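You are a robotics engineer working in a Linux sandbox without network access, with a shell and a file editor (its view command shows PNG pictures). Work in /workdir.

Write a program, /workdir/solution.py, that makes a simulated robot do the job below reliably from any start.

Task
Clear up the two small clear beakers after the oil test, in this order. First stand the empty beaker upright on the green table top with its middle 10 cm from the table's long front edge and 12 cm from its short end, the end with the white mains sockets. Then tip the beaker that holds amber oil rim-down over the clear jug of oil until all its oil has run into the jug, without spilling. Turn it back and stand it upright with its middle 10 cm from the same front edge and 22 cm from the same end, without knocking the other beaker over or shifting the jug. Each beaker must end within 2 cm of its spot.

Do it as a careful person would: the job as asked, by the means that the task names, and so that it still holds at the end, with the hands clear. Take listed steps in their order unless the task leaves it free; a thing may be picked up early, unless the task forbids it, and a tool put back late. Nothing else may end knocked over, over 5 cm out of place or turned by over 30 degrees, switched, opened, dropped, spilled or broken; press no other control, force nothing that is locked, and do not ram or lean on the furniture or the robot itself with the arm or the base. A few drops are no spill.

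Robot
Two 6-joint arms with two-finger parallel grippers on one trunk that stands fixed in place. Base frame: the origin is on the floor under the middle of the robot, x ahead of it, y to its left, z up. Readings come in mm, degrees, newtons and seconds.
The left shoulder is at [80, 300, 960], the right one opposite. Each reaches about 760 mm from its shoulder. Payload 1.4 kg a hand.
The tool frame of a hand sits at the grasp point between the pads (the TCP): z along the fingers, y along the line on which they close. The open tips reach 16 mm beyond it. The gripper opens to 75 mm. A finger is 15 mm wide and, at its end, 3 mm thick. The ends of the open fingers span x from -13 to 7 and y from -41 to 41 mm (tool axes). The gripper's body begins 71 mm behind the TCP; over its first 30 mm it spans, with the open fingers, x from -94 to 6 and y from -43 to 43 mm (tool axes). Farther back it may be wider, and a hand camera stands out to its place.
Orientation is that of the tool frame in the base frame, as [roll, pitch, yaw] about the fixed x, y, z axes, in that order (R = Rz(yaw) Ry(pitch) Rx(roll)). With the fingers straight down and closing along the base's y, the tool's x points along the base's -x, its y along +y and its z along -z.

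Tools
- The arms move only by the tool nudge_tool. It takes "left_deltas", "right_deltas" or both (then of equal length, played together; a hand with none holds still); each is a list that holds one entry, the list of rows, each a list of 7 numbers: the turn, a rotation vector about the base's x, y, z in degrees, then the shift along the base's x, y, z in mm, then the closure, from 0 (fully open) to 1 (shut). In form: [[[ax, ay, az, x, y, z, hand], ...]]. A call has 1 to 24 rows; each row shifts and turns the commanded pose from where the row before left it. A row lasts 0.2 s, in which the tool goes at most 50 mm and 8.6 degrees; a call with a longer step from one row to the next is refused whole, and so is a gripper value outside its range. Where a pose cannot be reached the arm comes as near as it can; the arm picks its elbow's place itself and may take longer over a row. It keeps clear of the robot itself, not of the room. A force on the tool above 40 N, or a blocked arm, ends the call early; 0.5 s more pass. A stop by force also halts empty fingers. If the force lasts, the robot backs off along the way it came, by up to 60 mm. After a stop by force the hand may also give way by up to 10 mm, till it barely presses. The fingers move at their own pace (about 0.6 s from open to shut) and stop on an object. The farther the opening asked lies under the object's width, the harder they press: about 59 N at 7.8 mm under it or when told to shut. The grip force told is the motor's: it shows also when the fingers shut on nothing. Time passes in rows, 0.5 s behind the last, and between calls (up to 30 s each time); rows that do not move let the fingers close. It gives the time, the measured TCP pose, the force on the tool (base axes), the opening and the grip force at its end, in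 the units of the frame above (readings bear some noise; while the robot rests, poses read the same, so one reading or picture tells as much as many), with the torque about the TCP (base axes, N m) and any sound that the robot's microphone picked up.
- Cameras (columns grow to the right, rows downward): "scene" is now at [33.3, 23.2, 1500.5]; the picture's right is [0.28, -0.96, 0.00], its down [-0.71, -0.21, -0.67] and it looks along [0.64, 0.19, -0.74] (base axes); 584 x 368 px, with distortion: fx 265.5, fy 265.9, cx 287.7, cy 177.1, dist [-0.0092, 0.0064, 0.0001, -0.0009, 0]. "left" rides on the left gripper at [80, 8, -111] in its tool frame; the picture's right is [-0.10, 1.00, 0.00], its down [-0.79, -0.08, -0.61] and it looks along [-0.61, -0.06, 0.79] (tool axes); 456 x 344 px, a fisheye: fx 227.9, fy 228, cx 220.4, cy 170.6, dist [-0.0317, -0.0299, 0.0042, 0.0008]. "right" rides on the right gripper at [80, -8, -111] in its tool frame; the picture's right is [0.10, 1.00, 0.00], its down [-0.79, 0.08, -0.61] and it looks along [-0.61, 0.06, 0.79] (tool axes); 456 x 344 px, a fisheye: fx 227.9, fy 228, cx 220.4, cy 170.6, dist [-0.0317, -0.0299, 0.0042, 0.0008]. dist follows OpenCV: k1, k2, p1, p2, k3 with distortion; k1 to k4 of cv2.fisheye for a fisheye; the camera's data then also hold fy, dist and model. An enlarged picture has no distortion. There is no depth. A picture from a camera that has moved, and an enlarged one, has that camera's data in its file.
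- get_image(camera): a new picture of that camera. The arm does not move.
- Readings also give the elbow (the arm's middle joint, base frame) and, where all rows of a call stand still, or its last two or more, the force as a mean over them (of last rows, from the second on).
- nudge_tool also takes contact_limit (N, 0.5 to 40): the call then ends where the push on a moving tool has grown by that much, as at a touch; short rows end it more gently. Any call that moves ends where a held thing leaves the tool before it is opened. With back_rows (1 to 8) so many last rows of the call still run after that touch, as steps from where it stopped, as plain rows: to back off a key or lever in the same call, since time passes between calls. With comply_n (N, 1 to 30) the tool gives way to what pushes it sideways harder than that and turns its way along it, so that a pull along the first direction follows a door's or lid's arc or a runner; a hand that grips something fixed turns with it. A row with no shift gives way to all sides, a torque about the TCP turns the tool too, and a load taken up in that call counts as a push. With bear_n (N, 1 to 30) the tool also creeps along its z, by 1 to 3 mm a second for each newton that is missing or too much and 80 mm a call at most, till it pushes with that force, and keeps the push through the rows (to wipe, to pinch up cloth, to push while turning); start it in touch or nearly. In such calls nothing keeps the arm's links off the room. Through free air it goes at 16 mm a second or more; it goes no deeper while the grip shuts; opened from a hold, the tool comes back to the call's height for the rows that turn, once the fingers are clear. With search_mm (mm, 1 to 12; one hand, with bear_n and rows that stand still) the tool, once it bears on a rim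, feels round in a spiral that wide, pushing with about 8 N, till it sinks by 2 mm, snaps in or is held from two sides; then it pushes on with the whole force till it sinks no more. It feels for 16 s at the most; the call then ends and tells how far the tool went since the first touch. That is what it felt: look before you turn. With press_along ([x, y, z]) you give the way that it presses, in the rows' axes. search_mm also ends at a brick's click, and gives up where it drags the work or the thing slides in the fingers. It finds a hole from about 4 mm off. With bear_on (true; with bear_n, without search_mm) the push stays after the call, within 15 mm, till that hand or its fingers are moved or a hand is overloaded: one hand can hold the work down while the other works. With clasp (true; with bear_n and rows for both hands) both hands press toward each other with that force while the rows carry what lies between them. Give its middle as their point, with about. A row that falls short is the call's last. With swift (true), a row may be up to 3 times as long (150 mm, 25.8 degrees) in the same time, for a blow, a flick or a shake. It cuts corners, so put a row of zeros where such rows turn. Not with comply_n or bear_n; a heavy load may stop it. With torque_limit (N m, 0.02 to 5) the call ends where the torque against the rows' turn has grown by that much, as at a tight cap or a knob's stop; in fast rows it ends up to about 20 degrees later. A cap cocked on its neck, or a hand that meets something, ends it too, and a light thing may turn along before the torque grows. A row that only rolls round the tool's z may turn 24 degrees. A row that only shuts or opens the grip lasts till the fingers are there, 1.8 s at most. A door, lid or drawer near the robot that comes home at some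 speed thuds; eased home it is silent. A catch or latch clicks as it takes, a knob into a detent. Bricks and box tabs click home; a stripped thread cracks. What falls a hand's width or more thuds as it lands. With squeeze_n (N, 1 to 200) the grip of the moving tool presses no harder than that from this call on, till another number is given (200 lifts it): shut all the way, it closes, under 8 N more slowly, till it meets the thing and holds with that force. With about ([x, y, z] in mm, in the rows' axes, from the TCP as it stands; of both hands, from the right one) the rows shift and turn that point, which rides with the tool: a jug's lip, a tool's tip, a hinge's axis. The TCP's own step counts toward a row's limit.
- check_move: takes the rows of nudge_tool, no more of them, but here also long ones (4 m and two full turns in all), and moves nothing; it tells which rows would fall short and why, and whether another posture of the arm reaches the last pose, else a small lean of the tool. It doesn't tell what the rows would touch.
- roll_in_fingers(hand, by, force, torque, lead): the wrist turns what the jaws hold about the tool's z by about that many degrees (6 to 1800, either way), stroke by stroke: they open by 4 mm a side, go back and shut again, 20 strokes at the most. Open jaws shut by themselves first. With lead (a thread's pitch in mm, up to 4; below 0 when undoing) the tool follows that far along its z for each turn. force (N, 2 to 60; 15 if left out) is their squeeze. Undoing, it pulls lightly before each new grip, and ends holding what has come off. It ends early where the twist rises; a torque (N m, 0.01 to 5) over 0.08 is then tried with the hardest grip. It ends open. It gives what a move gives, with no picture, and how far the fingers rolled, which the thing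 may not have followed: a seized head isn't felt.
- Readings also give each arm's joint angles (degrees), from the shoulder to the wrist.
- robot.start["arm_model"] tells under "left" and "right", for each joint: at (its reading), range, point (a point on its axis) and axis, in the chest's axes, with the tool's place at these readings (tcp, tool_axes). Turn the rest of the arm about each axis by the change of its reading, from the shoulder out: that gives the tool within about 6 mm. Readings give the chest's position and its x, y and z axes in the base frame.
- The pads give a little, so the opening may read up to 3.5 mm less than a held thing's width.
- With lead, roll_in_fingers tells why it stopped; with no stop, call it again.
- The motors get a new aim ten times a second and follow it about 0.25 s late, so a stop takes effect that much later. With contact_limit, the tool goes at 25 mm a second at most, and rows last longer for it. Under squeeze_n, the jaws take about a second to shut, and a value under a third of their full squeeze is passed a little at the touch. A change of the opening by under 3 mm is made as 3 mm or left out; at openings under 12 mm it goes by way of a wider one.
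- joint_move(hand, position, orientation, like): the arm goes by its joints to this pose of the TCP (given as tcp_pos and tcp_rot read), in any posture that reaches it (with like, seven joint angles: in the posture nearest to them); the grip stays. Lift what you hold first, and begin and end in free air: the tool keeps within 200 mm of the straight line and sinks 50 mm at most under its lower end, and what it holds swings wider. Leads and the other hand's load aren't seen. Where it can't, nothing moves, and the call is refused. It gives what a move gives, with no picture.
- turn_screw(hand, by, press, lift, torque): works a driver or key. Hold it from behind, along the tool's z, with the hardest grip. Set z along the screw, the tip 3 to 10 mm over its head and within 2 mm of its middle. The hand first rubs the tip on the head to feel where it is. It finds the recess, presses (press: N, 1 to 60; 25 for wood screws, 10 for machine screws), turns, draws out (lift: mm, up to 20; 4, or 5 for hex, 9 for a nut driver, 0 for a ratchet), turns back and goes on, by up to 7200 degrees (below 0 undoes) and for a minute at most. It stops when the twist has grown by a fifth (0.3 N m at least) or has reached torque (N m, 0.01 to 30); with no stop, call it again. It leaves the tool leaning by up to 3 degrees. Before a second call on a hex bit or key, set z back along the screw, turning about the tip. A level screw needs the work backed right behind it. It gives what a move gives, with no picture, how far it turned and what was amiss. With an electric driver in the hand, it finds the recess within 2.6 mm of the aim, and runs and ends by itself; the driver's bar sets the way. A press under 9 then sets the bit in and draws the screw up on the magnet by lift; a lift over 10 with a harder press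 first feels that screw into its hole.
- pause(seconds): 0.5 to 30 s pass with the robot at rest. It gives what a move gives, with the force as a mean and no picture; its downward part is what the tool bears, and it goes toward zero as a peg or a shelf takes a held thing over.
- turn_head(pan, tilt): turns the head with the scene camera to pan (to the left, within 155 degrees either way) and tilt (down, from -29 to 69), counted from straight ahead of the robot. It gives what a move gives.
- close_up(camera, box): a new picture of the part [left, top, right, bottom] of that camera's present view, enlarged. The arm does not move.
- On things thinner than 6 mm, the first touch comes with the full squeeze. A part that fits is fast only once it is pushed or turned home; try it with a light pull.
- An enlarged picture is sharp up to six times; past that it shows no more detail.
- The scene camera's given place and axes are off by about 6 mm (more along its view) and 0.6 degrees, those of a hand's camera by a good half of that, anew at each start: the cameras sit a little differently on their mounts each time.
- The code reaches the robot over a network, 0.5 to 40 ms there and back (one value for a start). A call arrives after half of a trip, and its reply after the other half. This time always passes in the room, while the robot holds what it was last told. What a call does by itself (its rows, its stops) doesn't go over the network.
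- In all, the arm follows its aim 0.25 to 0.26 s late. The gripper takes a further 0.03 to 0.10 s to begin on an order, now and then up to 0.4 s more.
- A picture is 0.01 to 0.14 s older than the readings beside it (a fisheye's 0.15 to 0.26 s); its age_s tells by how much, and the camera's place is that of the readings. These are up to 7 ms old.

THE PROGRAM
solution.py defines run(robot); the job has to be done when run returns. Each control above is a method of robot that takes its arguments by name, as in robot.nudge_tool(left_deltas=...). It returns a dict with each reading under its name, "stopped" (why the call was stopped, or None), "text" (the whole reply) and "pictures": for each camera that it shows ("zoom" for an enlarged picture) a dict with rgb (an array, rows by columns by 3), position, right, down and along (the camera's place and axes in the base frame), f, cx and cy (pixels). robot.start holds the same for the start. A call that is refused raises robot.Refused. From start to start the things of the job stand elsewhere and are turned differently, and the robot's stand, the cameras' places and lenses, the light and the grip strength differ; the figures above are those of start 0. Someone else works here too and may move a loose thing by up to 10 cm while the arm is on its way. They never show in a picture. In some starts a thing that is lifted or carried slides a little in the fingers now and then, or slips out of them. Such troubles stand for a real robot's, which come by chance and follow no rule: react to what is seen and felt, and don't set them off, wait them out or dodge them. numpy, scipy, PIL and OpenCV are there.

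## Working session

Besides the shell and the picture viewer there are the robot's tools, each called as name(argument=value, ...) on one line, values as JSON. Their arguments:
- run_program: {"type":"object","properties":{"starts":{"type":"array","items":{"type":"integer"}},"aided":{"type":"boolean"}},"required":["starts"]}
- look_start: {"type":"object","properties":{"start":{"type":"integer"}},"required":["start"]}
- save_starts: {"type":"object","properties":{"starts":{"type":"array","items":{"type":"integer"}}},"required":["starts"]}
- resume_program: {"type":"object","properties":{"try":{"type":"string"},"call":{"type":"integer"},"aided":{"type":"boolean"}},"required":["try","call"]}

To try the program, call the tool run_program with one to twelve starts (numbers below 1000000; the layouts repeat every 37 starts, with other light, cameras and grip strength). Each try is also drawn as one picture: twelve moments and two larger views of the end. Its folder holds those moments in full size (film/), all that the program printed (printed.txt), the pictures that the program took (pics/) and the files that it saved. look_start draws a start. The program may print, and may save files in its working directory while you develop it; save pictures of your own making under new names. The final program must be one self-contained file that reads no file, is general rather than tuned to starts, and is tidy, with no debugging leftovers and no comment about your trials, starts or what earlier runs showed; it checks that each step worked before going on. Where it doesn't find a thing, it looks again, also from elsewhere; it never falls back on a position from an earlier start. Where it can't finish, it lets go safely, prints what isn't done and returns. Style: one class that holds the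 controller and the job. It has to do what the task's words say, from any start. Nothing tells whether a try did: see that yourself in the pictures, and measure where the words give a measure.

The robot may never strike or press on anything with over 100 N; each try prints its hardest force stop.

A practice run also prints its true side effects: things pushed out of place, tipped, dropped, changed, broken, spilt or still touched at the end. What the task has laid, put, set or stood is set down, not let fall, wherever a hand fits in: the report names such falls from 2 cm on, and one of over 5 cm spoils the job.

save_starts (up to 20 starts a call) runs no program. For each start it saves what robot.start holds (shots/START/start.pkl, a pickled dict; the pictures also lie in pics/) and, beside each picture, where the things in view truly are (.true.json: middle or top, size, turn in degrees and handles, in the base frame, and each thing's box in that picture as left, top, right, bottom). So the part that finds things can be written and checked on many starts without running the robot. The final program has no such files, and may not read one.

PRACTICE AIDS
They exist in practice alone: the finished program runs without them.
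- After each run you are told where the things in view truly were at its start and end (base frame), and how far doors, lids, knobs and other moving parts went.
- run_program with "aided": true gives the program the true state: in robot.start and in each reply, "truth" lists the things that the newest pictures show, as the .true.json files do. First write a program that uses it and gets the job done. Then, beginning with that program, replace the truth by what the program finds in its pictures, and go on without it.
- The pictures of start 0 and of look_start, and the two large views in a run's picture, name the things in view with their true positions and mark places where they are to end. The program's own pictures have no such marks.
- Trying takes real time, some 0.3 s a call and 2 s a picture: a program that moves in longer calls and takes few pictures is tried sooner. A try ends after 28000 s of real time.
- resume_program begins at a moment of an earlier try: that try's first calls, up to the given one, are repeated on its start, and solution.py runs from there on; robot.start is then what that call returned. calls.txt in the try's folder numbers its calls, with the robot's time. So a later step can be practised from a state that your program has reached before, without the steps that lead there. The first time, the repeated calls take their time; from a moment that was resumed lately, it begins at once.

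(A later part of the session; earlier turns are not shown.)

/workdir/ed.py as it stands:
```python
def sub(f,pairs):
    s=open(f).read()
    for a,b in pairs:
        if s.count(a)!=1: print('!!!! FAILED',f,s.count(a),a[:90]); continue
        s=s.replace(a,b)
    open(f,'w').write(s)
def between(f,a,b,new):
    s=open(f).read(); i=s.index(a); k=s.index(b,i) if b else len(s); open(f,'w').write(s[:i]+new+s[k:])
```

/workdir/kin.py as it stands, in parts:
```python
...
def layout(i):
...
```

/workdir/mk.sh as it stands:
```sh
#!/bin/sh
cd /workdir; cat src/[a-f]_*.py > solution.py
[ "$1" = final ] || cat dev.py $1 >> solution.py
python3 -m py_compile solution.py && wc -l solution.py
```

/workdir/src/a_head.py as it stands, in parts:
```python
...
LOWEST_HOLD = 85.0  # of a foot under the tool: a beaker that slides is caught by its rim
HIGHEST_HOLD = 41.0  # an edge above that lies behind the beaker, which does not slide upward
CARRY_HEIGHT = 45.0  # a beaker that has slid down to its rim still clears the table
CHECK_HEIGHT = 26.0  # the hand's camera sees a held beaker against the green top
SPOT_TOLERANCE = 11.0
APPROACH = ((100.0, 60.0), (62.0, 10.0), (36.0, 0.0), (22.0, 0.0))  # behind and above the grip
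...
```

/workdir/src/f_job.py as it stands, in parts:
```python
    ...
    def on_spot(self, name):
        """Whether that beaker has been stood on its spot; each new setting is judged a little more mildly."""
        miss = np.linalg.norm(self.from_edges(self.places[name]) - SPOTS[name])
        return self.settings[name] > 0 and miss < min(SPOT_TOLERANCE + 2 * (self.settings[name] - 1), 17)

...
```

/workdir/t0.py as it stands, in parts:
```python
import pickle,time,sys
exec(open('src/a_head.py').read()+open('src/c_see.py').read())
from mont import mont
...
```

run_program(starts=[154,155,156,157,158,159,160,161], aided=true)

```text
start 154: the program ran to its end; ended at 241 s after 171 calls; force stops 0; side effects: none; picture: runs/025_start154/film.png
truly, at the start (base frame, mm): graduated beaker middle [552.0, 87.0, 840.0], turned 58.0 degrees; green table top top [500.0, 0.0, 800.0], turned -90.0 degrees; spray beaker middle [484.0, 208.0, 840.0], turned 158.0 degrees; oil jug middle [510.0, 356.0, 872.0], turned -90.0 degrees; tare key middle [688.0, -196.0, 842.0], slid to -0.0 (shut 0.0, open 2.0); parts scale middle [772.0, -150.0, 829.0], turned -90.0 degrees; socket latch button middle [750.0, 235.0, 883.0], slid to -0.0 (shut 0.0, open 4.0)
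truly, at the end (base frame, mm): graduated beaker middle [482.0, -242.0, 840.0], turned 4.0 degrees; green table top top [500.0, 0.0, 800.0], turned -90.0 degrees; spray beaker middle [479.0, -141.0, 840.0], turned 20.0 degrees; oil jug middle [510.0, 356.0, 872.0], turned -90.0 degrees
truly, parts that move: tare key slides from 0 (shut) to 2 (open) mm: -0 at the start, -0 to -0 on the way, -0 at the end; socket latch button slides from 0 (shut) to 4 (open) mm: -0 at the start, -0 to -0 on the way, -0 at the end; power key slides from 0 (shut) to 2 (open) mm: -0 at the start, -0 to -0 on the way, -0 at the end; test key slides from 0 (shut) to 2 (open) mm: -0 at the start, -0 to -0 on the way, -0 at the end; ohm key slides from 0 (shut) to 2 (open) mm: -0 at the start, -0 to -0 on the way, -0 at the end
TEST DROP ('empty beaker', True)
Setback: the empty beaker slipped out of the fingers.
TEST DROP ('oil beaker', False)
Setback: the oil beaker slipped out of the fingers.
Done: the oil is poured and both beakers stand on their spots.

start 155: the program ran to its end; ended at 155 s after 106 calls; force stops 0; side effects: none; picture: runs/025_start155/film.png
truly, at the start (base frame, mm): graduated beaker middle [507.0, -143.0, 840.0], turned 47.0 degrees; green table top top [500.0, 50.0, 800.0], turned -90.0 degrees; spray beaker middle [458.0, 15.0, 840.0], turned -118.0 degrees; oil jug middle [504.0, 210.0, 872.0], turned -138.0 degrees; tare key middle [688.0, -146.0, 842.0], slid to -0.0 (shut 0.0, open 2.0); parts scale middle [772.0, -100.0, 829.0], turned -90.0 degrees; socket latch button middle [750.0, 285.0, 883.0], slid to -0.0 (shut 0.0, open 4.0)
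truly, at the end (base frame, mm): graduated beaker middle [484.0, -204.0, 840.0], turned 27.0 degrees; green table top top [500.0, 50.0, 800.0], turned -90.0 degrees; spray beaker middle [478.0, -110.0, 840.0], turned -162.0 degrees; oil jug middle [504.0, 210.0, 872.0], turned -138.0 degrees
truly, parts that move: tare key slides from 0 (shut) to 2 (open) mm: -0 at the start, -0 to -0 on the way, -0 at the end; socket latch button slides from 0 (shut) to 4 (open) mm: -0 at the start, -0 to -0 on the way, -0 at the end; power key slides from 0 (shut) to 2 (open) mm: -0 at the start, -0 to -0 on the way, -0 at the end; test key slides from 0 (shut) to 2 (open) mm: -0 at the start, -0 to -0 on the way, -0 at the end; ohm key slides from 0 (shut) to 2 (open) mm: -0 at the start, -0 to -0 on the way, -0 at the end
Done: the oil is poured and both beakers stand on their spots.

start 156: the program ran to its end; ended at 161 s after 114 calls; force stops 0; side effects: none; picture: runs/025_start156/film.png
truly, at the start (base frame, mm): graduated beaker middle [438.0, -134.0, 840.0], turned 16.0 degrees; green table top top [601.0, 106.0, 800.0], turned -135.0 degrees; spray beaker middle [490.0, 50.0, 840.0], turned -53.0 degrees; oil jug middle [625.0, 108.0, 872.0], turned -28.0 degrees; tare key middle [595.0, -165.0, 842.0], slid to -0.0 (shut 0.0, open 2.0); parts scale middle [687.0, -192.0, 829.0], turned -135.0 degrees; lead tester plug middle [751.0, -465.0, 910.0], turned 135.0 degrees; lead tester cord middle [822.0, -318.0, 812.0]
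truly, at the end (base frame, mm): graduated beaker middle [414.0, -62.0, 840.0], turned 9.0 degrees; spray beaker middle [488.0, 9.0, 840.0], turned -68.0 degrees; oil jug middle [625.0, 108.0, 872.0], turned -28.0 degrees
truly, parts that move: tare key slides from 0 (shut) to 2 (open) mm: -0 at the start, -0 to -0 on the way, -0 at the end; power key slides from 0 (shut) to 2 (open) mm: -0 at the start, -0 to -0 on the way, -0 at the end; ohm key slides from 0 (shut) to 2 (open) mm: -0 at the start, -0 to -0 on the way, -0 at the end; test key slides from 0 (shut) to 2 (open) mm: -0 at the start, -0 to -0 on the way, -0 at the end; socket latch button slides from 0 (shut) to 4 (open) mm: -0 at the start, -0 to -0 on the way, -0 at the end
Done: the oil is poured and both beakers stand on their spots.

start 157: the program ran to its end; ended at 207 s after 143 calls; force stops 0; side effects: none; picture: runs/025_start157/film.png
truly, at the start (base frame, mm): graduated beaker middle [452.0, -58.0, 840.0], turned 115.0 degrees; green table top top [500.0, 50.0, 800.0], turned -90.0 degrees; spray beaker middle [421.0, 97.0, 840.0], turned -176.0 degrees; oil jug middle [461.0, 259.0, 872.0], turned 162.0 degrees; tare key middle [688.0, -146.0, 842.0], slid to -0.0 (shut 0.0, open 2.0); parts scale middle [772.0, -100.0, 829.0], turned -90.0 degrees; socket latch button middle [750.0, 285.0, 883.0], slid to -0.0 (shut 0.0, open 4.0)
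truly, at the end (base frame, mm): graduated beaker middle [483.0, -200.0, 840.0], turned 104.0 degrees; green table top top [500.0, 50.0, 800.0], turned -90.0 degrees; spray beaker middle [477.0, -95.0, 840.0], turned 81.0 degrees; oil jug middle [461.0, 259.0, 872.0], turned 162.0 degrees
truly, parts that move: tare key slides from 0 (shut) to 2 (open) mm: -0 at the start, -0 to -0 on the way, -0 at the end; socket latch button slides from 0 (shut) to 4 (open) mm: -0 at the start, -0 to -0 on the way, -0 at the end; power key slides from 0 (shut) to 2 (open) mm: -0 at the start, -0 to -0 on the way, -0 at the end; test key slides from 0 (shut) to 2 (open) mm: -0 at the start, -0 to -0 on the way, -0 at the end; ohm key slides from 0 (shut) to 2 (open) mm: -0 at the start, -0 to -0 on the way, -0 at the end
TEST DROP ('empty beaker', True)
Setback: the empty beaker slipped out of the fingers.
Done: the oil is poured and both beakers stand on their spots.

start 158: the program ran to its end; ended at 214 s after 151 calls; force stops 0; side effects: none; picture: runs/025_start158/film.png
truly, at the start (base frame, mm): graduated beaker middle [514.0, -37.0, 840.0], turned -20.0 degrees; green table top top [500.0, -50.0, 800.0], turned -90.0 degrees; spray beaker middle [481.0, 103.0, 840.0], turned 11.0 degrees; oil jug middle [517.0, 273.0, 872.0], turned -13.0 degrees; parts scale middle [772.0, -200.0, 829.0], turned -90.0 degrees
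truly, at the end (base frame, mm): graduated beaker middle [485.0, -301.0, 840.0], turned -67.0 degrees; green table top top [500.0, -50.0, 800.0], turned -90.0 degrees; spray beaker middle [476.0, -205.0, 840.0], turned -66.0 degrees; oil jug middle [517.0, 273.0, 872.0], turned -13.0 degrees
truly, parts that move: tare key slides from 0 (shut) to 2 (open) mm: -0 at the start, -0 to -0 on the way, -0 at the end; power key slides from 0 (shut) to 2 (open) mm: -0 at the start, -0 to -0 on the way, -0 at the end; test key slides from 0 (shut) to 2 (open) mm: -0 at the start, -0 to -0 on the way, -0 at the end; ohm key slides from 0 (shut) to 2 (open) mm: -0 at the start, -0 to -0 on the way, -0 at the end; socket latch button slides from 0 (shut) to 4 (open) mm: -0 at the start, -0 to -0 on the way, -0 at the end
Setback: something on the table has been moved.
TEST DROP ('empty beaker', True)
Setback: the empty beaker slipped out of the fingers.
Done: the oil is poured and both beakers stand on their spots.

start 159: the program ran to its end; ended at 229 s after 162 calls; force stops 0; side effects: none; picture: runs/025_start159/film.png
truly, at the start (base frame, mm): graduated beaker middle [492.0, -123.0, 840.0], turned -124.0 degrees; green table top top [500.0, -50.0, 800.0], turned -90.0 degrees; spray beaker middle [463.0, 77.0, 840.0], turned 77.0 degrees; oil jug middle [507.0, 250.0, 872.0], turned -43.0 degrees; tare key middle [688.0, -246.0, 842.0], slid to -0.0 (shut 0.0, open 2.0); parts scale middle [772.0, -200.0, 829.0], turned -90.0 degrees
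truly, at the end (base frame, mm): graduated beaker middle [481.0, -298.0, 840.0], turned -158.0 degrees; green table top top [500.0, -50.0, 800.0], turned -90.0 degrees; spray beaker middle [483.0, -207.0, 840.0], turned -3.0 degrees; oil jug middle [507.0, 250.0, 872.0], turned -43.0 degrees
truly, parts that move: tare key slides from 0 (shut) to 2 (open) mm: -0 at the start, -0 to -0 on the way, -0 at the end; power key slides from 0 (shut) to 2 (open) mm: -0 at the start, -0 to -0 on the way, -0 at the end; test key slides from 0 (shut) to 2 (open) mm: -0 at the start, -0 to -0 on the way, -0 at the end; ohm key slides from 0 (shut) to 2 (open) mm: -0 at the start, -0 to -0 on the way, -0 at the end; socket latch button slides from 0 (shut) to 4 (open) mm: -0 at the start, -0 to -0 on the way, -0 at the end
TEST DROP ('empty beaker', True)
Setback: the empty beaker slipped out of the fingers.
Setback: the hand's camera does not show the empty beaker where it should be.
Done: the oil is poured and both beakers stand on their spots.

start 160: the program ran to its end; ended at 205 s after 141 calls; force stops 0; side effects: none; picture: runs/025_start160/film.png
truly, at the start (base frame, mm): graduated beaker middle [525.0, 29.0, 840.0], turned -27.0 degrees; green table top top [500.0, 50.0, 800.0], turned -90.0 degrees; spray beaker middle [486.0, 193.0, 840.0], turned 81.0 degrees; oil jug middle [530.0, 311.0, 872.0], turned 2.0 degrees; tare key middle [688.0, -146.0, 842.0], slid to -0.0 (shut 0.0, open 2.0); parts scale middle [772.0, -100.0, 829.0], turned -90.0 degrees; socket latch button middle [750.0, 285.0, 883.0], slid to -0.0 (shut 0.0, open 4.0)
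truly, at the end (base frame, mm): graduated beaker middle [482.0, -199.0, 840.0], turned -48.0 degrees; green table top top [500.0, 50.0, 800.0], turned -90.0 degrees; spray beaker middle [481.0, -103.0, 840.0], turned -53.0 degrees; oil jug middle [530.0, 311.0, 872.0], turned 2.0 degrees
truly, parts that move: tare key slides from 0 (shut) to 2 (open) mm: -0 at the start, -0 to -0 on the way, -0 at the end; socket latch button slides from 0 (shut) to 4 (open) mm: -0 at the start, -0 to -0 on the way, -0 at the end; power key slides from 0 (shut) to 2 (open) mm: -0 at the start, -0 to -0 on the way, -0 at the end; test key slides from 0 (shut) to 2 (open) mm: -0 at the start, -0 to -0 on the way, -0 at the end; ohm key slides from 0 (shut) to 2 (open) mm: -0 at the start, -0 to -0 on the way, -0 at the end
TEST DROP ('empty beaker', True)
Setback: the empty beaker slipped out of the fingers.
Done: the oil is poured and both beakers stand on their spots.

start 161: the program ran to its end; ended at 196 s after 137 calls; force stops 0; side effects: none; picture: runs/025_start161/film.png
truly, at the start (base frame, mm): graduated beaker middle [539.0, -281.0, 840.0], turned -180.0 degrees; green table top top [500.0, 0.0, 800.0], turned -90.0 degrees; spray beaker middle [477.0, -128.0, 840.0], turned 93.0 degrees; oil jug middle [519.0, 59.0, 872.0], turned -123.0 degrees; socket latch button middle [750.0, 235.0, 883.0], slid to -0.0 (shut 0.0, open 4.0); test key middle [758.0, 111.0, 863.0], slid to -0.0 (shut 0.0, open 2.0); power key middle [758.0, 56.0, 863.0], slid to -0.0 (shut 0.0, open 2.0)
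truly, at the end (base frame, mm): graduated beaker middle [481.0, -248.0, 840.0], turned -161.0 degrees; green table top top [500.0, 0.0, 800.0], turned -90.0 degrees; spray beaker middle [480.0, -155.0, 840.0], turned 54.0 degrees; oil jug middle [519.0, 59.0, 872.0], turned -123.0 degrees
truly, parts that move: socket latch button slides from 0 (shut) to 4 (open) mm: -0 at the start, -0 to -0 on the way, -0 at the end; test key slides from 0 (shut) to 2 (open) mm: -0 at the start, -0 to -0 on the way, -0 at the end; power key slides from 0 (shut) to 2 (open) mm: -0 at the start, -0 to -0 on the way, -0 at the end; tare key slides from 0 (shut) to 2 (open) mm: -0 at the start, -0 to -0 on the way, -0 at the end; ohm key slides from 0 (shut) to 2 (open) mm: -0 at the start, -0 to -0 on the way, -0 at the end
TEST DROP ('empty beaker', True)
Setback: the empty beaker slipped out of the fingers.
Done: the oil is poured and both beakers stand on their spots.
```

```bash
cd /workdir && python3 - <<'E'
from ed import sub
sub('src/a_head.py',[("HIGHEST_HOLD = 41.0  # an edge above that lies behind the beaker, which does not slide upward","HIGHEST_HOLD = 41.0  # a beaker hardly slides upward: a foot seen higher is the edge of something behind it")])
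E
./mk.sh final && awk 'length>120' solution.py | wc -l && grep -n -i "dev\b\|truth\|pickle\|open(\|DROP'" solution.py; diff sol_022.py solution.py; md5sum solution.py; ls runs | sed 's/.*start//' | sort -n | uniq | tail -3
```

```text
1026 solution.py
0
36c36,38
< CARRY_HEIGHT = 26.0  # a beaker has not far to fall, and the hand's camera sees it against the green top
---
> HIGHEST_HOLD = 41.0  # a beaker hardly slides upward: a foot seen higher is the edge of something behind it
> CARRY_HEIGHT = 45.0  # a beaker that has slid down to its rim still clears the table
> CHECK_HEIGHT = 26.0  # the hand's camera sees a held beaker against the green top
613,614c615,618
<         self.grasp = sighted or self.grasp
<         return sighted is not None
---
>         if sighted is None or -sighted[0] @ sighted[1] < HIGHEST_HOLD:
>             return False
>         self.grasp = sighted
>         return True
819c823
<         self.reach(hand, tool + CARRY_HEIGHT * UP, axes, 2.5, 3)
---
>         self.reach(hand, tool + CHECK_HEIGHT * UP, axes, 2.5, 3)
924c928
<         for height in (CARRY_HEIGHT - 4, 10):
---
>         for height in (CHECK_HEIGHT - 4, 10):
932c936,940
<             self.reach(hand, tool + height * UP, axes, 1.5, 3)
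---
>             try:
>                 self.reach(hand, tool + height * UP, axes, 1.5, 3)
>             except self.Setback:
>                 self.grasp = foot - 12 * axis, axis  # it may hang lower than it seemed
>                 raise
af1e5482fcfb72d1e181f7f0b8cb0846  solution.py
1031
1032
1033
```

run_program(starts=[2000,2001,2002,2003,2004,2005,2006,2007,2008,2009,2010,2011])

```text
start 2000: the program ran to its end; ended at 160 s after 105 calls; force stops 0; side effects: none; picture: runs/026_start2000/film.png
truly, at the start (base frame, mm): graduated beaker middle [531.0, -128.0, 840.0], turned 130.0 degrees; green table top top [500.0, 50.0, 800.0], turned -90.0 degrees; spray beaker middle [483.0, -8.0, 840.0], turned -8.0 degrees; oil jug middle [505.0, 245.0, 872.0], turned 138.0 degrees; tare key middle [688.0, -146.0, 842.0], slid to -0.0 (shut 0.0, open 2.0); parts scale middle [772.0, -100.0, 829.0], turned -90.0 degrees; socket latch button middle [750.0, 285.0, 883.0], slid to -0.0 (shut 0.0, open 4.0)
truly, at the end (base frame, mm): graduated beaker middle [485.0, -198.0, 840.0], turned 89.0 degrees; green table top top [500.0, 50.0, 800.0], turned -90.0 degrees; spray beaker middle [478.0, -98.0, 840.0], turned -59.0 degrees; oil jug middle [505.0, 245.0, 872.0], turned 138.0 degrees
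truly, parts that move: tare key slides from 0 (shut) to 2 (open) mm: -0 at the start, -0 to -0 on the way, -0 at the end; socket latch button slides from 0 (shut) to 4 (open) mm: -0 at the start, -0 to -0 on the way, -0 at the end; power key slides from 0 (shut) to 2 (open) mm: -0 at the start, -0 to -0 on the way, -0 at the end; test key slides from 0 (shut) to 2 (open) mm: -0 at the start, -0 to -0 on the way, -0 at the end; ohm key slides from 0 (shut) to 2 (open) mm: -0 at the start, -0 to -0 on the way, -0 at the end
Done: the oil is poured and both beakers stand on their spots.

start 2001: the program ran to its end; ended at 172 s after 124 calls; force stops 0; side effects: none; picture: runs/026_start2001/film.png
truly, at the start (base frame, mm): graduated beaker middle [453.0, -139.0, 840.0], turned 175.0 degrees; green table top top [601.0, 106.0, 800.0], turned -135.0 degrees; spray beaker middle [532.0, 61.0, 840.0], turned -142.0 degrees; oil jug middle [680.0, 142.0, 872.0], turned 33.0 degrees; tare key middle [595.0, -165.0, 842.0], slid to -0.0 (shut 0.0, open 2.0); parts scale middle [687.0, -192.0, 829.0], turned -135.0 degrees; lead tester plug middle [751.0, -465.0, 910.0], turned 135.0 degrees; lead tester cord middle [822.0, -318.0, 812.0]
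truly, at the end (base frame, mm): graduated beaker middle [413.0, -63.0, 840.0], turned 158.0 degrees; green table top top [601.0, 106.0, 800.0], turned -135.0 degrees; spray beaker middle [478.0, 9.0, 840.0], turned 149.0 degrees; oil jug middle [680.0, 142.0, 872.0], turned 33.0 degrees
truly, parts that move: tare key slides from 0 (shut) to 2 (open) mm: -0 at the start, -0 to -0 on the way, -0 at the end; power key slides from 0 (shut) to 2 (open) mm: -0 at the start, -0 to -0 on the way, -0 at the end; test key slides from 0 (shut) to 2 (open) mm: -0 at the start, -0 to -0 on the way, -0 at the end; ohm key slides from 0 (shut) to 2 (open) mm: -0 at the start, -0 to -0 on the way, -0 at the end; socket latch button slides from 0 (shut) to 4 (open) mm: -0 at the start, -0 to -0 on the way, -0 at the end
Done: the oil is poured and both beakers stand on their spots.

start 2002: the program ran to its end; ended at 165 s after 113 calls; force stops 0; side effects: none; picture: runs/026_start2002/film.png
truly, at the start (base frame, mm): graduated beaker middle [493.0, 25.0, 840.0], turned 59.0 degrees; green table top top [500.0, 50.0, 800.0], turned -90.0 degrees; spray beaker middle [468.0, 188.0, 840.0], turned 177.0 degrees; oil jug middle [502.0, 352.0, 872.0], turned 163.0 degrees; tare key middle [688.0, -146.0, 842.0], slid to -0.0 (shut 0.0, open 2.0); parts scale middle [772.0, -100.0, 829.0], turned -90.0 degrees; socket latch button middle [750.0, 285.0, 883.0], slid to -0.0 (shut 0.0, open 4.0)
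truly, at the end (base frame, mm): graduated beaker middle [482.0, -198.0, 840.0], turned 36.0 degrees; green table top top [500.0, 50.0, 800.0], turned -90.0 degrees; spray beaker middle [469.0, -98.0, 840.0], turned 86.0 degrees; oil jug middle [502.0, 352.0, 872.0], turned 163.0 degrees
truly, parts that move: tare key slides from 0 (shut) to 2 (open) mm: -0 at the start, -0 to -0 on the way, -0 at the end; socket latch button slides from 0 (shut) to 4 (open) mm: -0 at the start, -0 to -0 on the way, -0 at the end; power key slides from 0 (shut) to 2 (open) mm: -0 at the start, -0 to -0 on the way, -0 at the end; test key slides from 0 (shut) to 2 (open) mm: -0 at the start, -0 to -0 on the way, -0 at the end; ohm key slides from 0 (shut) to 2 (open) mm: -0 at the start, -0 to -0 on the way, -0 at the end
Done: the oil is poured and both beakers stand on their spots.

start 2003: the program ran to its end; ended at 252 s after 180 calls; force stops 0; side effects: none; picture: runs/026_start2003/film.png
truly, at the start (base frame, mm): graduated beaker middle [486.0, 48.0, 840.0], turned 94.0 degrees; green table top top [500.0, 50.0, 800.0], turned -90.0 degrees; spray beaker middle [458.0, 227.0, 840.0], turned 11.0 degrees; oil jug middle [500.0, 361.0, 872.0], turned 178.0 degrees; tare key middle [688.0, -146.0, 842.0], slid to -0.0 (shut 0.0, open 2.0); parts scale middle [772.0, -100.0, 829.0], turned -90.0 degrees; socket latch button middle [750.0, 285.0, 883.0], slid to -0.0 (shut 0.0, open 4.0)
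truly, at the end (base frame, mm): graduated beaker middle [483.0, -203.0, 840.0], turned 84.0 degrees; green table top top [500.0, 50.0, 800.0], turned -90.0 degrees; spray beaker middle [480.0, -105.0, 840.0], turned -100.0 degrees; oil jug middle [500.0, 361.0, 872.0], turned 178.0 degrees
truly, parts that move: tare key slides from 0 (shut) to 2 (open) mm: -0 at the start, -0 to -0 on the way, -0 at the end; socket latch button slides from 0 (shut) to 4 (open) mm: -0 at the start, -0 to -0 on the way, -0 at the end; power key slides from 0 (shut) to 2 (open) mm: -0 at the start, -0 to -0 on the way, -0 at the end; test key slides from 0 (shut) to 2 (open) mm: -0 at the start, -0 to -0 on the way, -0 at the end; ohm key slides from 0 (shut) to 2 (open) mm: -0 at the start, -0 to -0 on the way, -0 at the end
Setback: something on the table has been moved.
Done: the oil is poured and both beakers stand on their spots.

start 2004: the program ran to its end; ended at 191 s after 127 calls; force stops 0; side effects: none; picture: runs/026_start2004/film.png
truly, at the start (base frame, mm): graduated beaker middle [552.0, 87.0, 840.0], turned 58.0 degrees; green table top top [500.0, 0.0, 800.0], turned -90.0 degrees; spray beaker middle [484.0, 208.0, 840.0], turned 158.0 degrees; oil jug middle [510.0, 356.0, 872.0], turned -90.0 degrees; tare key middle [688.0, -196.0, 842.0], slid to -0.0 (shut 0.0, open 2.0); parts scale middle [772.0, -150.0, 829.0], turned -90.0 degrees; socket latch button middle [750.0, 235.0, 883.0], slid to -0.0 (shut 0.0, open 4.0)
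truly, at the end (base frame, mm): graduated beaker middle [479.0, -243.0, 840.0], turned 9.0 degrees; green table top top [500.0, 0.0, 800.0], turned -90.0 degrees; spray beaker middle [477.0, -137.0, 840.0], turned 36.0 degrees; oil jug middle [510.0, 356.0, 872.0], turned -90.0 degrees
truly, parts that move: tare key slides from 0 (shut) to 2 (open) mm: -0 at the start, -0 to -0 on the way, -0 at the end; socket latch button slides from 0 (shut) to 4 (open) mm: -0 at the start, -0 to -0 on the way, -0 at the end; power key slides from 0 (shut) to 2 (open) mm: -0 at the start, -0 to -0 on the way, -0 at the end; test key slides from 0 (shut) to 2 (open) mm: -0 at the start, -0 to -0 on the way, -0 at the end; ohm key slides from 0 (shut) to 2 (open) mm: -0 at the start, -0 to -0 on the way, -0 at the end
Setback: the hand's camera does not show the empty beaker where it should be.
Done: the oil is poured and both beakers stand on their spots.

start 2005: the program ran to its end; ended at 161 s after 110 calls; force stops 0; side effects: none; picture: runs/026_start2005/film.png
truly, at the start (base frame, mm): graduated beaker middle [507.0, -143.0, 840.0], turned 47.0 degrees; green table top top [500.0, 50.0, 800.0], turned -90.0 degrees; spray beaker middle [458.0, 15.0, 840.0], turned -118.0 degrees; oil jug middle [504.0, 210.0, 872.0], turned -138.0 degrees; tare key middle [688.0, -146.0, 842.0], slid to -0.0 (shut 0.0, open 2.0); parts scale middle [772.0, -100.0, 829.0], turned -90.0 degrees; socket latch button middle [750.0, 285.0, 883.0], slid to -0.0 (shut 0.0, open 4.0)
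truly, at the end (base frame, mm): graduated beaker middle [482.0, -197.0, 840.0], turned 30.0 degrees; green table top top [500.0, 50.0, 800.0], turned -90.0 degrees; spray beaker middle [477.0, -100.0, 840.0], turned -165.0 degrees; oil jug middle [504.0, 210.0, 872.0], turned -138.0 degrees
truly, parts that move: tare key slides from 0 (shut) to 2 (open) mm: -0 at the start, -0 to -0 on the way, -0 at the end; socket latch button slides from 0 (shut) to 4 (open) mm: -0 at the start, -0 to -0 on the way, -0 at the end; power key slides from 0 (shut) to 2 (open) mm: -0 at the start, -0 to -0 on the way, -0 at the end; test key slides from 0 (shut) to 2 (open) mm: -0 at the start, -0 to -0 on the way, -0 at the end; ohm key slides from 0 (shut) to 2 (open) mm: -0 at the start, -0 to -0 on the way, -0 at the end
Done: the oil is poured and both beakers stand on their spots.

start 2006: the program ran to its end; ended at 212 s after 152 calls; force stops 0; side effects: none; picture: runs/026_start2006/film.png
truly, at the start (base frame, mm): graduated beaker middle [438.0, -134.0, 840.0], turned 16.0 degrees; green table top top [601.0, 106.0, 800.0], turned -135.0 degrees; spray beaker middle [490.0, 50.0, 840.0], turned -52.0 degrees; oil jug middle [625.0, 108.0, 872.0], turned -28.0 degrees; tare key middle [595.0, -165.0, 842.0], slid to -0.0 (shut 0.0, open 2.0); parts scale middle [687.0, -192.0, 829.0], turned -135.0 degrees; lead tester plug middle [751.0, -465.0, 910.0], turned 135.0 degrees; lead tester cord middle [822.0, -318.0, 812.0]
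truly, at the end (base frame, mm): graduated beaker middle [415.0, -61.0, 840.0], turned 10.0 degrees; spray beaker middle [483.0, 8.0, 840.0], turned -59.0 degrees; oil jug middle [625.0, 108.0, 872.0], turned -28.0 degrees
truly, parts that move: tare key slides from 0 (shut) to 2 (open) mm: -0 at the start, -0 to -0 on the way, -0 at the end; power key slides from 0 (shut) to 2 (open) mm: -0 at the start, -0 to -0 on the way, -0 at the end; test key slides from 0 (shut) to 2 (open) mm: -0 at the start, -0 to -0 on the way, -0 at the end; ohm key slides from 0 (shut) to 2 (open) mm: -0 at the start, -0 to -0 on the way, -0 at the end; socket latch button slides from 0 (shut) to 4 (open) mm: -0 at the start, -0 to -0 on the way, -0 at the end
Done: the oil is poured and both beakers stand on their spots.

start 2007: the program ran to its end; ended at 175 s after 125 calls; force stops 0; side effects: none; picture: runs/026_start2007/film.png
truly, at the start (base frame, mm): graduated beaker middle [452.0, -58.0, 840.0], turned 115.0 degrees; green table top top [500.0, 50.0, 800.0], turned -90.0 degrees; spray beaker middle [421.0, 97.0, 840.0], turned -176.0 degrees; oil jug middle [461.0, 259.0, 872.0], turned 162.0 degrees; tare key middle [688.0, -146.0, 842.0], slid to -0.0 (shut 0.0, open 2.0); parts scale middle [772.0, -100.0, 829.0], turned -90.0 degrees; socket latch button middle [750.0, 285.0, 883.0], slid to -0.0 (shut 0.0, open 4.0)
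truly, at the end (base frame, mm): graduated beaker middle [486.0, -200.0, 840.0], turned 109.0 degrees; green table top top [500.0, 50.0, 800.0], turned -90.0 degrees; spray beaker middle [480.0, -103.0, 840.0], turned 80.0 degrees; oil jug middle [461.0, 259.0, 872.0], turned 162.0 degrees
truly, parts that move: tare key slides from 0 (shut) to 2 (open) mm: -0 at the start, -0 to -0 on the way, -0 at the end; socket latch button slides from 0 (shut) to 4 (open) mm: -0 at the start, -0 to -0 on the way, -0 at the end; power key slides from 0 (shut) to 2 (open) mm: -0 at the start, -0 to -0 on the way, -0 at the end; test key slides from 0 (shut) to 2 (open) mm: -0 at the start, -0 to -0 on the way, -0 at the end; ohm key slides from 0 (shut) to 2 (open) mm: -0 at the start, -0 to -0 on the way, -0 at the end
Done: the oil is poured and both beakers stand on their spots.

start 2008: the program ran to its end; ended at 165 s after 112 calls; force stops 0; side effects: none; picture: runs/026_start2008/film.png
truly, at the start (base frame, mm): graduated beaker middle [514.0, -37.0, 840.0], turned -20.0 degrees; green table top top [500.0, -50.0, 800.0], turned -90.0 degrees; spray beaker middle [481.0, 103.0, 840.0], turned 11.0 degrees; oil jug middle [517.0, 273.0, 872.0], turned -13.0 degrees; tare key middle [688.0, -246.0, 842.0], slid to -0.0 (shut 0.0, open 2.0); parts scale middle [772.0, -200.0, 829.0], turned -90.0 degrees
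truly, at the end (base frame, mm): graduated beaker middle [484.0, -297.0, 840.0], turned -79.0 degrees; green table top top [500.0, -50.0, 800.0], turned -90.0 degrees; spray beaker middle [484.0, -200.0, 840.0], turned -68.0 degrees; oil jug middle [517.0, 273.0, 872.0], turned -13.0 degrees
truly, parts that move: tare key slides from 0 (shut) to 2 (open) mm: -0 at the start, -0 to -0 on the way, -0 at the end; power key slides from 0 (shut) to 2 (open) mm: -0 at the start, -0 to -0 on the way, -0 at the end; test key slides from 0 (shut) to 2 (open) mm: -0 at the start, -0 to -0 on the way, -0 at the end; ohm key slides from 0 (shut) to 2 (open) mm: -0 at the start, -0 to -0 on the way, -0 at the end; socket latch button slides from 0 (shut) to 4 (open) mm: -0 at the start, -0 to -0 on the way, -0 at the end
Done: the oil is poured and both beakers stand on their spots.

start 2009: the program ran to its end; ended at 231 s after 163 calls; force stops 0; side effects: none; picture: runs/026_start2009/film.png
truly, at the start (base frame, mm): graduated beaker middle [492.0, -123.0, 840.0], turned -124.0 degrees; green table top top [500.0, -50.0, 800.0], turned -90.0 degrees; spray beaker middle [463.0, 77.0, 840.0], turned 77.0 degrees; oil jug middle [507.0, 250.0, 872.0], turned -43.0 degrees; tare key middle [688.0, -246.0, 842.0], slid to -0.0 (shut 0.0, open 2.0); parts scale middle [772.0, -200.0, 829.0], turned -90.0 degrees
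truly, at the end (base frame, mm): graduated beaker middle [481.0, -288.0, 840.0], turned -146.0 degrees; green table top top [500.0, -50.0, 800.0], turned -90.0 degrees; spray beaker middle [477.0, -189.0, 840.0], turned -25.0 degrees; oil jug middle [507.0, 250.0, 872.0], turned -43.0 degrees
truly, parts that move: tare key slides from 0 (shut) to 2 (open) mm: -0 at the start, -0 to -0 on the way, -0 at the end; power key slides from 0 (shut) to 2 (open) mm: -0 at the start, -0 to -0 on the way, -0 at the end; test key slides from 0 (shut) to 2 (open) mm: -0 at the start, -0 to -0 on the way, -0 at the end; ohm key slides from 0 (shut) to 2 (open) mm: -0 at the start, -0 to -0 on the way, -0 at the end; socket latch button slides from 0 (shut) to 4 (open) mm: -0 at the start, -0 to -0 on the way, -0 at the end
Done: the oil is poured and both beakers stand on their spots.

start 2010: the program ran to its end; ended at 210 s after 153 calls; force stops 0; side effects: none; picture: runs/026_start2010/film.png
truly, at the start (base frame, mm): graduated beaker middle [525.0, 29.0, 840.0], turned -27.0 degrees; green table top top [500.0, 50.0, 800.0], turned -90.0 degrees; spray beaker middle [486.0, 193.0, 840.0], turned 81.0 degrees; oil jug middle [530.0, 311.0, 872.0], turned 2.0 degrees; tare key middle [688.0, -146.0, 842.0], slid to -0.0 (shut 0.0, open 2.0); parts scale middle [772.0, -100.0, 829.0], turned -90.0 degrees; socket latch button middle [750.0, 285.0, 883.0], slid to -0.0 (shut 0.0, open 4.0)
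truly, at the end (base frame, mm): graduated beaker middle [477.0, -214.0, 840.0], turned -45.0 degrees; green table top top [500.0, 50.0, 800.0], turned -90.0 degrees; spray beaker middle [476.0, -118.0, 840.0], turned -13.0 degrees; oil jug middle [530.0, 311.0, 872.0], turned 2.0 degrees
truly, parts that move: tare key slides from 0 (shut) to 2 (open) mm: -0 at the start, -0 to -0 on the way, -0 at the end; socket latch button slides from 0 (shut) to 4 (open) mm: -0 at the start, -0 to -0 on the way, -0 at the end; power key slides from 0 (shut) to 2 (open) mm: -0 at the start, -0 to -0 on the way, -0 at the end; test key slides from 0 (shut) to 2 (open) mm: -0 at the start, -0 to -0 on the way, -0 at the end; ohm key slides from 0 (shut) to 2 (open) mm: -0 at the start, -0 to -0 on the way, -0 at the end
Setback: the oil beaker slipped out of the fingers.
Done: the oil is poured and both beakers stand on their spots.

start 2011: the program ran to its end; ended at 159 s after 111 calls; force stops 0; side effects: none; picture: runs/026_start2011/film.png
truly, at the start (base frame, mm): graduated beaker middle [539.0, -281.0, 840.0], turned -180.0 degrees; green table top top [500.0, 0.0, 800.0], turned -90.0 degrees; spray beaker middle [477.0, -128.0, 840.0], turned 93.0 degrees; oil jug middle [519.0, 59.0, 872.0], turned -123.0 degrees; socket latch button middle [750.0, 235.0, 883.0], slid to -0.0 (shut 0.0, open 4.0); test key middle [758.0, 111.0, 863.0], slid to -0.0 (shut 0.0, open 2.0); power key middle [758.0, 56.0, 863.0], slid to -0.0 (shut 0.0, open 2.0)
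truly, at the end (base frame, mm): graduated beaker middle [481.0, -245.0, 840.0], turned -169.0 degrees; green table top top [500.0, 0.0, 800.0], turned -90.0 degrees; spray beaker middle [478.0, -149.0, 840.0], turned 49.0 degrees; oil jug middle [519.0, 59.0, 872.0], turned -123.0 degrees
truly, parts that move: socket latch button slides from 0 (shut) to 4 (open) mm: -0 at the start, -0 to -0 on the way, -0 at the end; test key slides from 0 (shut) to 2 (open) mm: -0 at the start, -0 to -0 on the way, -0 at the end; power key slides from 0 (shut) to 2 (open) mm: -0 at the start, -0 to -0 on the way, -0 at the end; tare key slides from 0 (shut) to 2 (open) mm: -0 at the start, -0 to -0 on the way, -0 at the end; ohm key slides from 0 (shut) to 2 (open) mm: -0 at the start, -0 to -0 on the way, -0 at the end
Done: the oil is poured and both beakers stand on their spots.
```

View /workdir/runs/026_start2010/film.png

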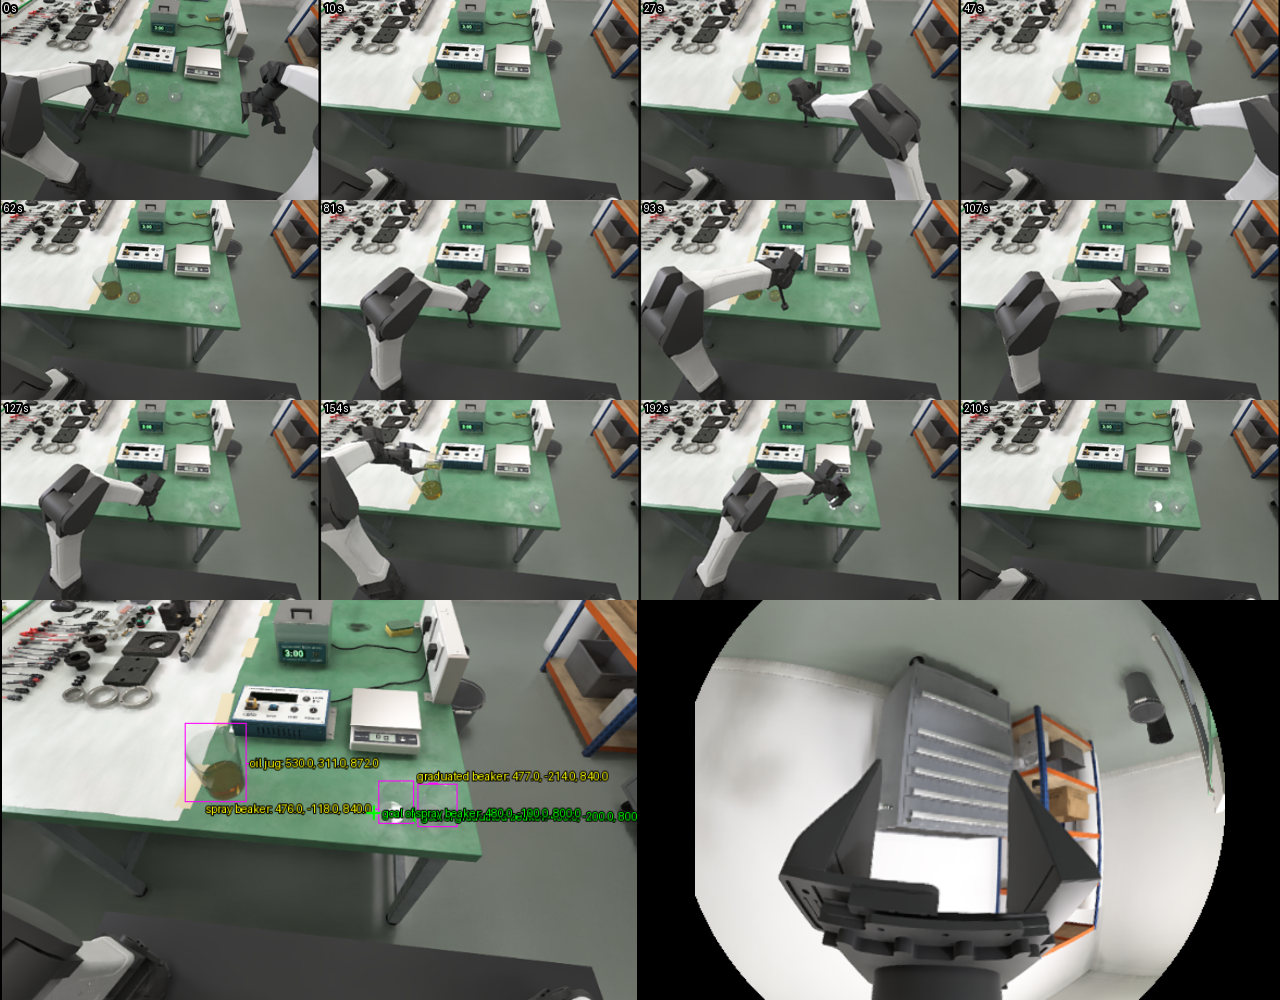

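```bash
cd /workdir && cat > t27.py <<'E'
import glob,re,numpy as np
from kin import layout
rows=[]
for f in sorted(glob.glob('runs/019_*/dev.txt')+glob.glob('runs/02*/dev.txt')):
    s=int(re.search(r'start(\d+)',f)[1]); Y=layout(s%37); L=open(f).read().split('\n')
    i=max(k for k,l in enumerate(L) if l.strip().startswith('< survey'))
    tl=next(l for l in L[i::-1] if l.strip().startswith('#') and 'G[' in l and 'S[' in l)
    T={k:np.array(eval(re.search(k+r'(\[.*?\])',tl)[1])) for k in 'GS'}
    B={k:np.array(eval(re.search(' '+k+r'\[.*?\](\[.*?\])',L[i])[1])) for k in 'eo'}
    E=np.array([Y['u'][:2],Y['v'][:2]])
    tg,ts=(E@(T[k]-Y['corner'][:2]) for k in 'GS')
    if np.linalg.norm(ts-(220,100))>40: continue
    rows.append((f.split('/')[1],B['e']-tg,B['o']-ts,B['e']-(120,100),B['o']-(220,100),tg-(120,100),ts-(220,100)))
np.set_printoptions(precision=1,suppress=True)
A=np.array([r[1:] for r in rows]); print(len(A))
for n,k in (('measure',(0,1)),('believed',(2,3)),('true',(4,5))):
    X=A[:,k].reshape(-1,2); N=np.linalg.norm(X,axis=1); print(n,'mean',X.mean(0),'sd',X.std(0),'pct50/90/97/max',np.percentile(N,(50,90,97,100)))
for r,a in zip(rows,A):
    if np.linalg.norm(a[:2],axis=1).max()>5.5 or np.linalg.norm(a[4:],axis=1).max()>11: print(r[0],*a)
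E
python3 t27.py; cat runs/026_start2010/calls.txt | sed -n 90,125p | cut -c1-120
```

```text
65
measure mean [-0.6  1. ] sd [2.8 1.4] pct50/90/97/max [2.5 5.2 6.5 8.7]
believed mean [-1.1  2.1] sd [3.8 7.5] pct50/90/97/max [ 4.9  8.9 10.2 74.2]
true mean [-0.5  1.1] sd [5.5 7.3] pct50/90/97/max [ 5.8 10.2 15.2 70.9]
019_start105 [-4.2  1.2] [-5.8  1.8] [1.8 6.2] [ 0.2 -3.2] [6. 5.] [ 6. -5.]
019_start95 [1.4 3.6] [4.  3.1] [-0.6 10.6] [-7.   2.1] [-2.  7.] [-11.  -1.]
020_start108 [-3.4  5.2] [-1.4  2. ] [3.6 7.2] [1.6 2. ] [7. 2.] [3. 0.]
020_start111 [-2.   1.3] [-3.   4.7] [-1.  -6.7] [-4.  -1.3] [ 1. -8.] [-1. -6.]
020_start114 [3.9 2.5] [5.9 2.7] [1.5 7.7] [-2.5  2.9] [-2.4  5.2] [-8.4  0.2]
020_start116 [-3.7  0.6] [-5.9  3.3] [ 3.3 -2.4] [ 6.1 -7.7] [ 7. -3.] [ 12. -11.]
020_start120 [-5.6 -0.5] [-8.4  2.1] [6.4 0.5] [7.6 0.1] [12.  1.] [16. -2.]
020_start121 [-7.5  2.1] [-8.6  0.6] [5.5 8.1] [ 3.4 -0.4] [13.  6.] [12. -1.]
021_start127 [-2.4 -2.1] [-3.   0.6] [1.6 0.9] [ 8.  -5.4] [4. 3.] [11. -6.]
023_start136 [-0.1  3.4] [ 2.2 -0.4] [-11.1  73.4] [-4.8 14.6] [-11.  70.] [-7. 15.]
024_start149 [0.5 2.4] [2.9 0.2] [-4.5  8.4] [-4.1 -8.8] [-5.  6.] [-7. -9.]
024_start151 [3.5 1.5] [6.1 2. ] [1.1 2.4] [-3.  -1.3] [-2.4  0.9] [-9.1 -3.3]
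024_start152 [3.6 3.2] [6.2 1.5] [-8.4  6.2] [-8.8  0.5] [-12.   3.] [-15.  -1.]
90 111.8 s nudge_tool
91 111.9 s close_up
92 113.9 s nudge_tool
93 114.0 s close_up
94 115.6 s nudge_tool
95 116.5 s nudge_tool
96 117.5 s nudge_tool
97 118.4 s nudge_tool
98 118.4 s close_up
99 120.3 s nudge_tool
100 121.2 s nudge_tool
101 121.2 s close_up
102 122.9 s nudge_tool
103 123.8 s nudge_tool
104 124.7 s nudge_tool
105 125.6 s nudge_tool
106 125.7 s close_up
107 127.3 s nudge_tool
108 127.3 s close_up
109 129.1 s nudge_tool
110 130.0 s nudge_tool
111 131.9 s nudge_tool
112 133.2 s nudge_tool
113 134.4 s nudge_tool
114 134.4 s close_up
115 134.6 s close_up
116 139.7 s nudge_tool
117 139.7 s close_up
118 139.9 s close_up
119 142.3 s nudge_tool
120 143.8 s nudge_tool
121 143.8 s close_up
122 144.0 s close_up
123 147.8 s nudge_tool
124 148.7 s nudge_tool
125 148.7 s close_up
```

```bash
cd /workdir && cp solution.py sol_026.py && python3 - <<'E'
from ed import sub
sub('src/a_head.py',[("SPOT_TOLERANCE = 11.0","SPOT_TOLERANCE = 8.5  # as the head's camera sees it; the rest of the 2 cm is left for that camera's error")])
sub('src/f_job.py',[("min(SPOT_TOLERANCE + 2 * (self.settings[name] - 1), 17)","min(SPOT_TOLERANCE + 1.5 * (self.settings[name] - 1), 15)")])
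E
./mk.sh final && awk 'length>120' solution.py | wc -l; diff sol_026.py solution.py; md5sum solution.py
```

```text
1026 solution.py
0
39c39
< SPOT_TOLERANCE = 11.0
---
> SPOT_TOLERANCE = 8.5  # as the head's camera sees it; the rest of the 2 cm is left for that camera's error
871c871
<         return self.settings[name] > 0 and miss < min(SPOT_TOLERANCE + 2 * (self.settings[name] - 1), 17)
---
>         return self.settings[name] > 0 and miss < min(SPOT_TOLERANCE + 1.5 * (self.settings[name] - 1), 15)
beb6ba2caef17fb55a8f35e3f23ad727  solution.py
```

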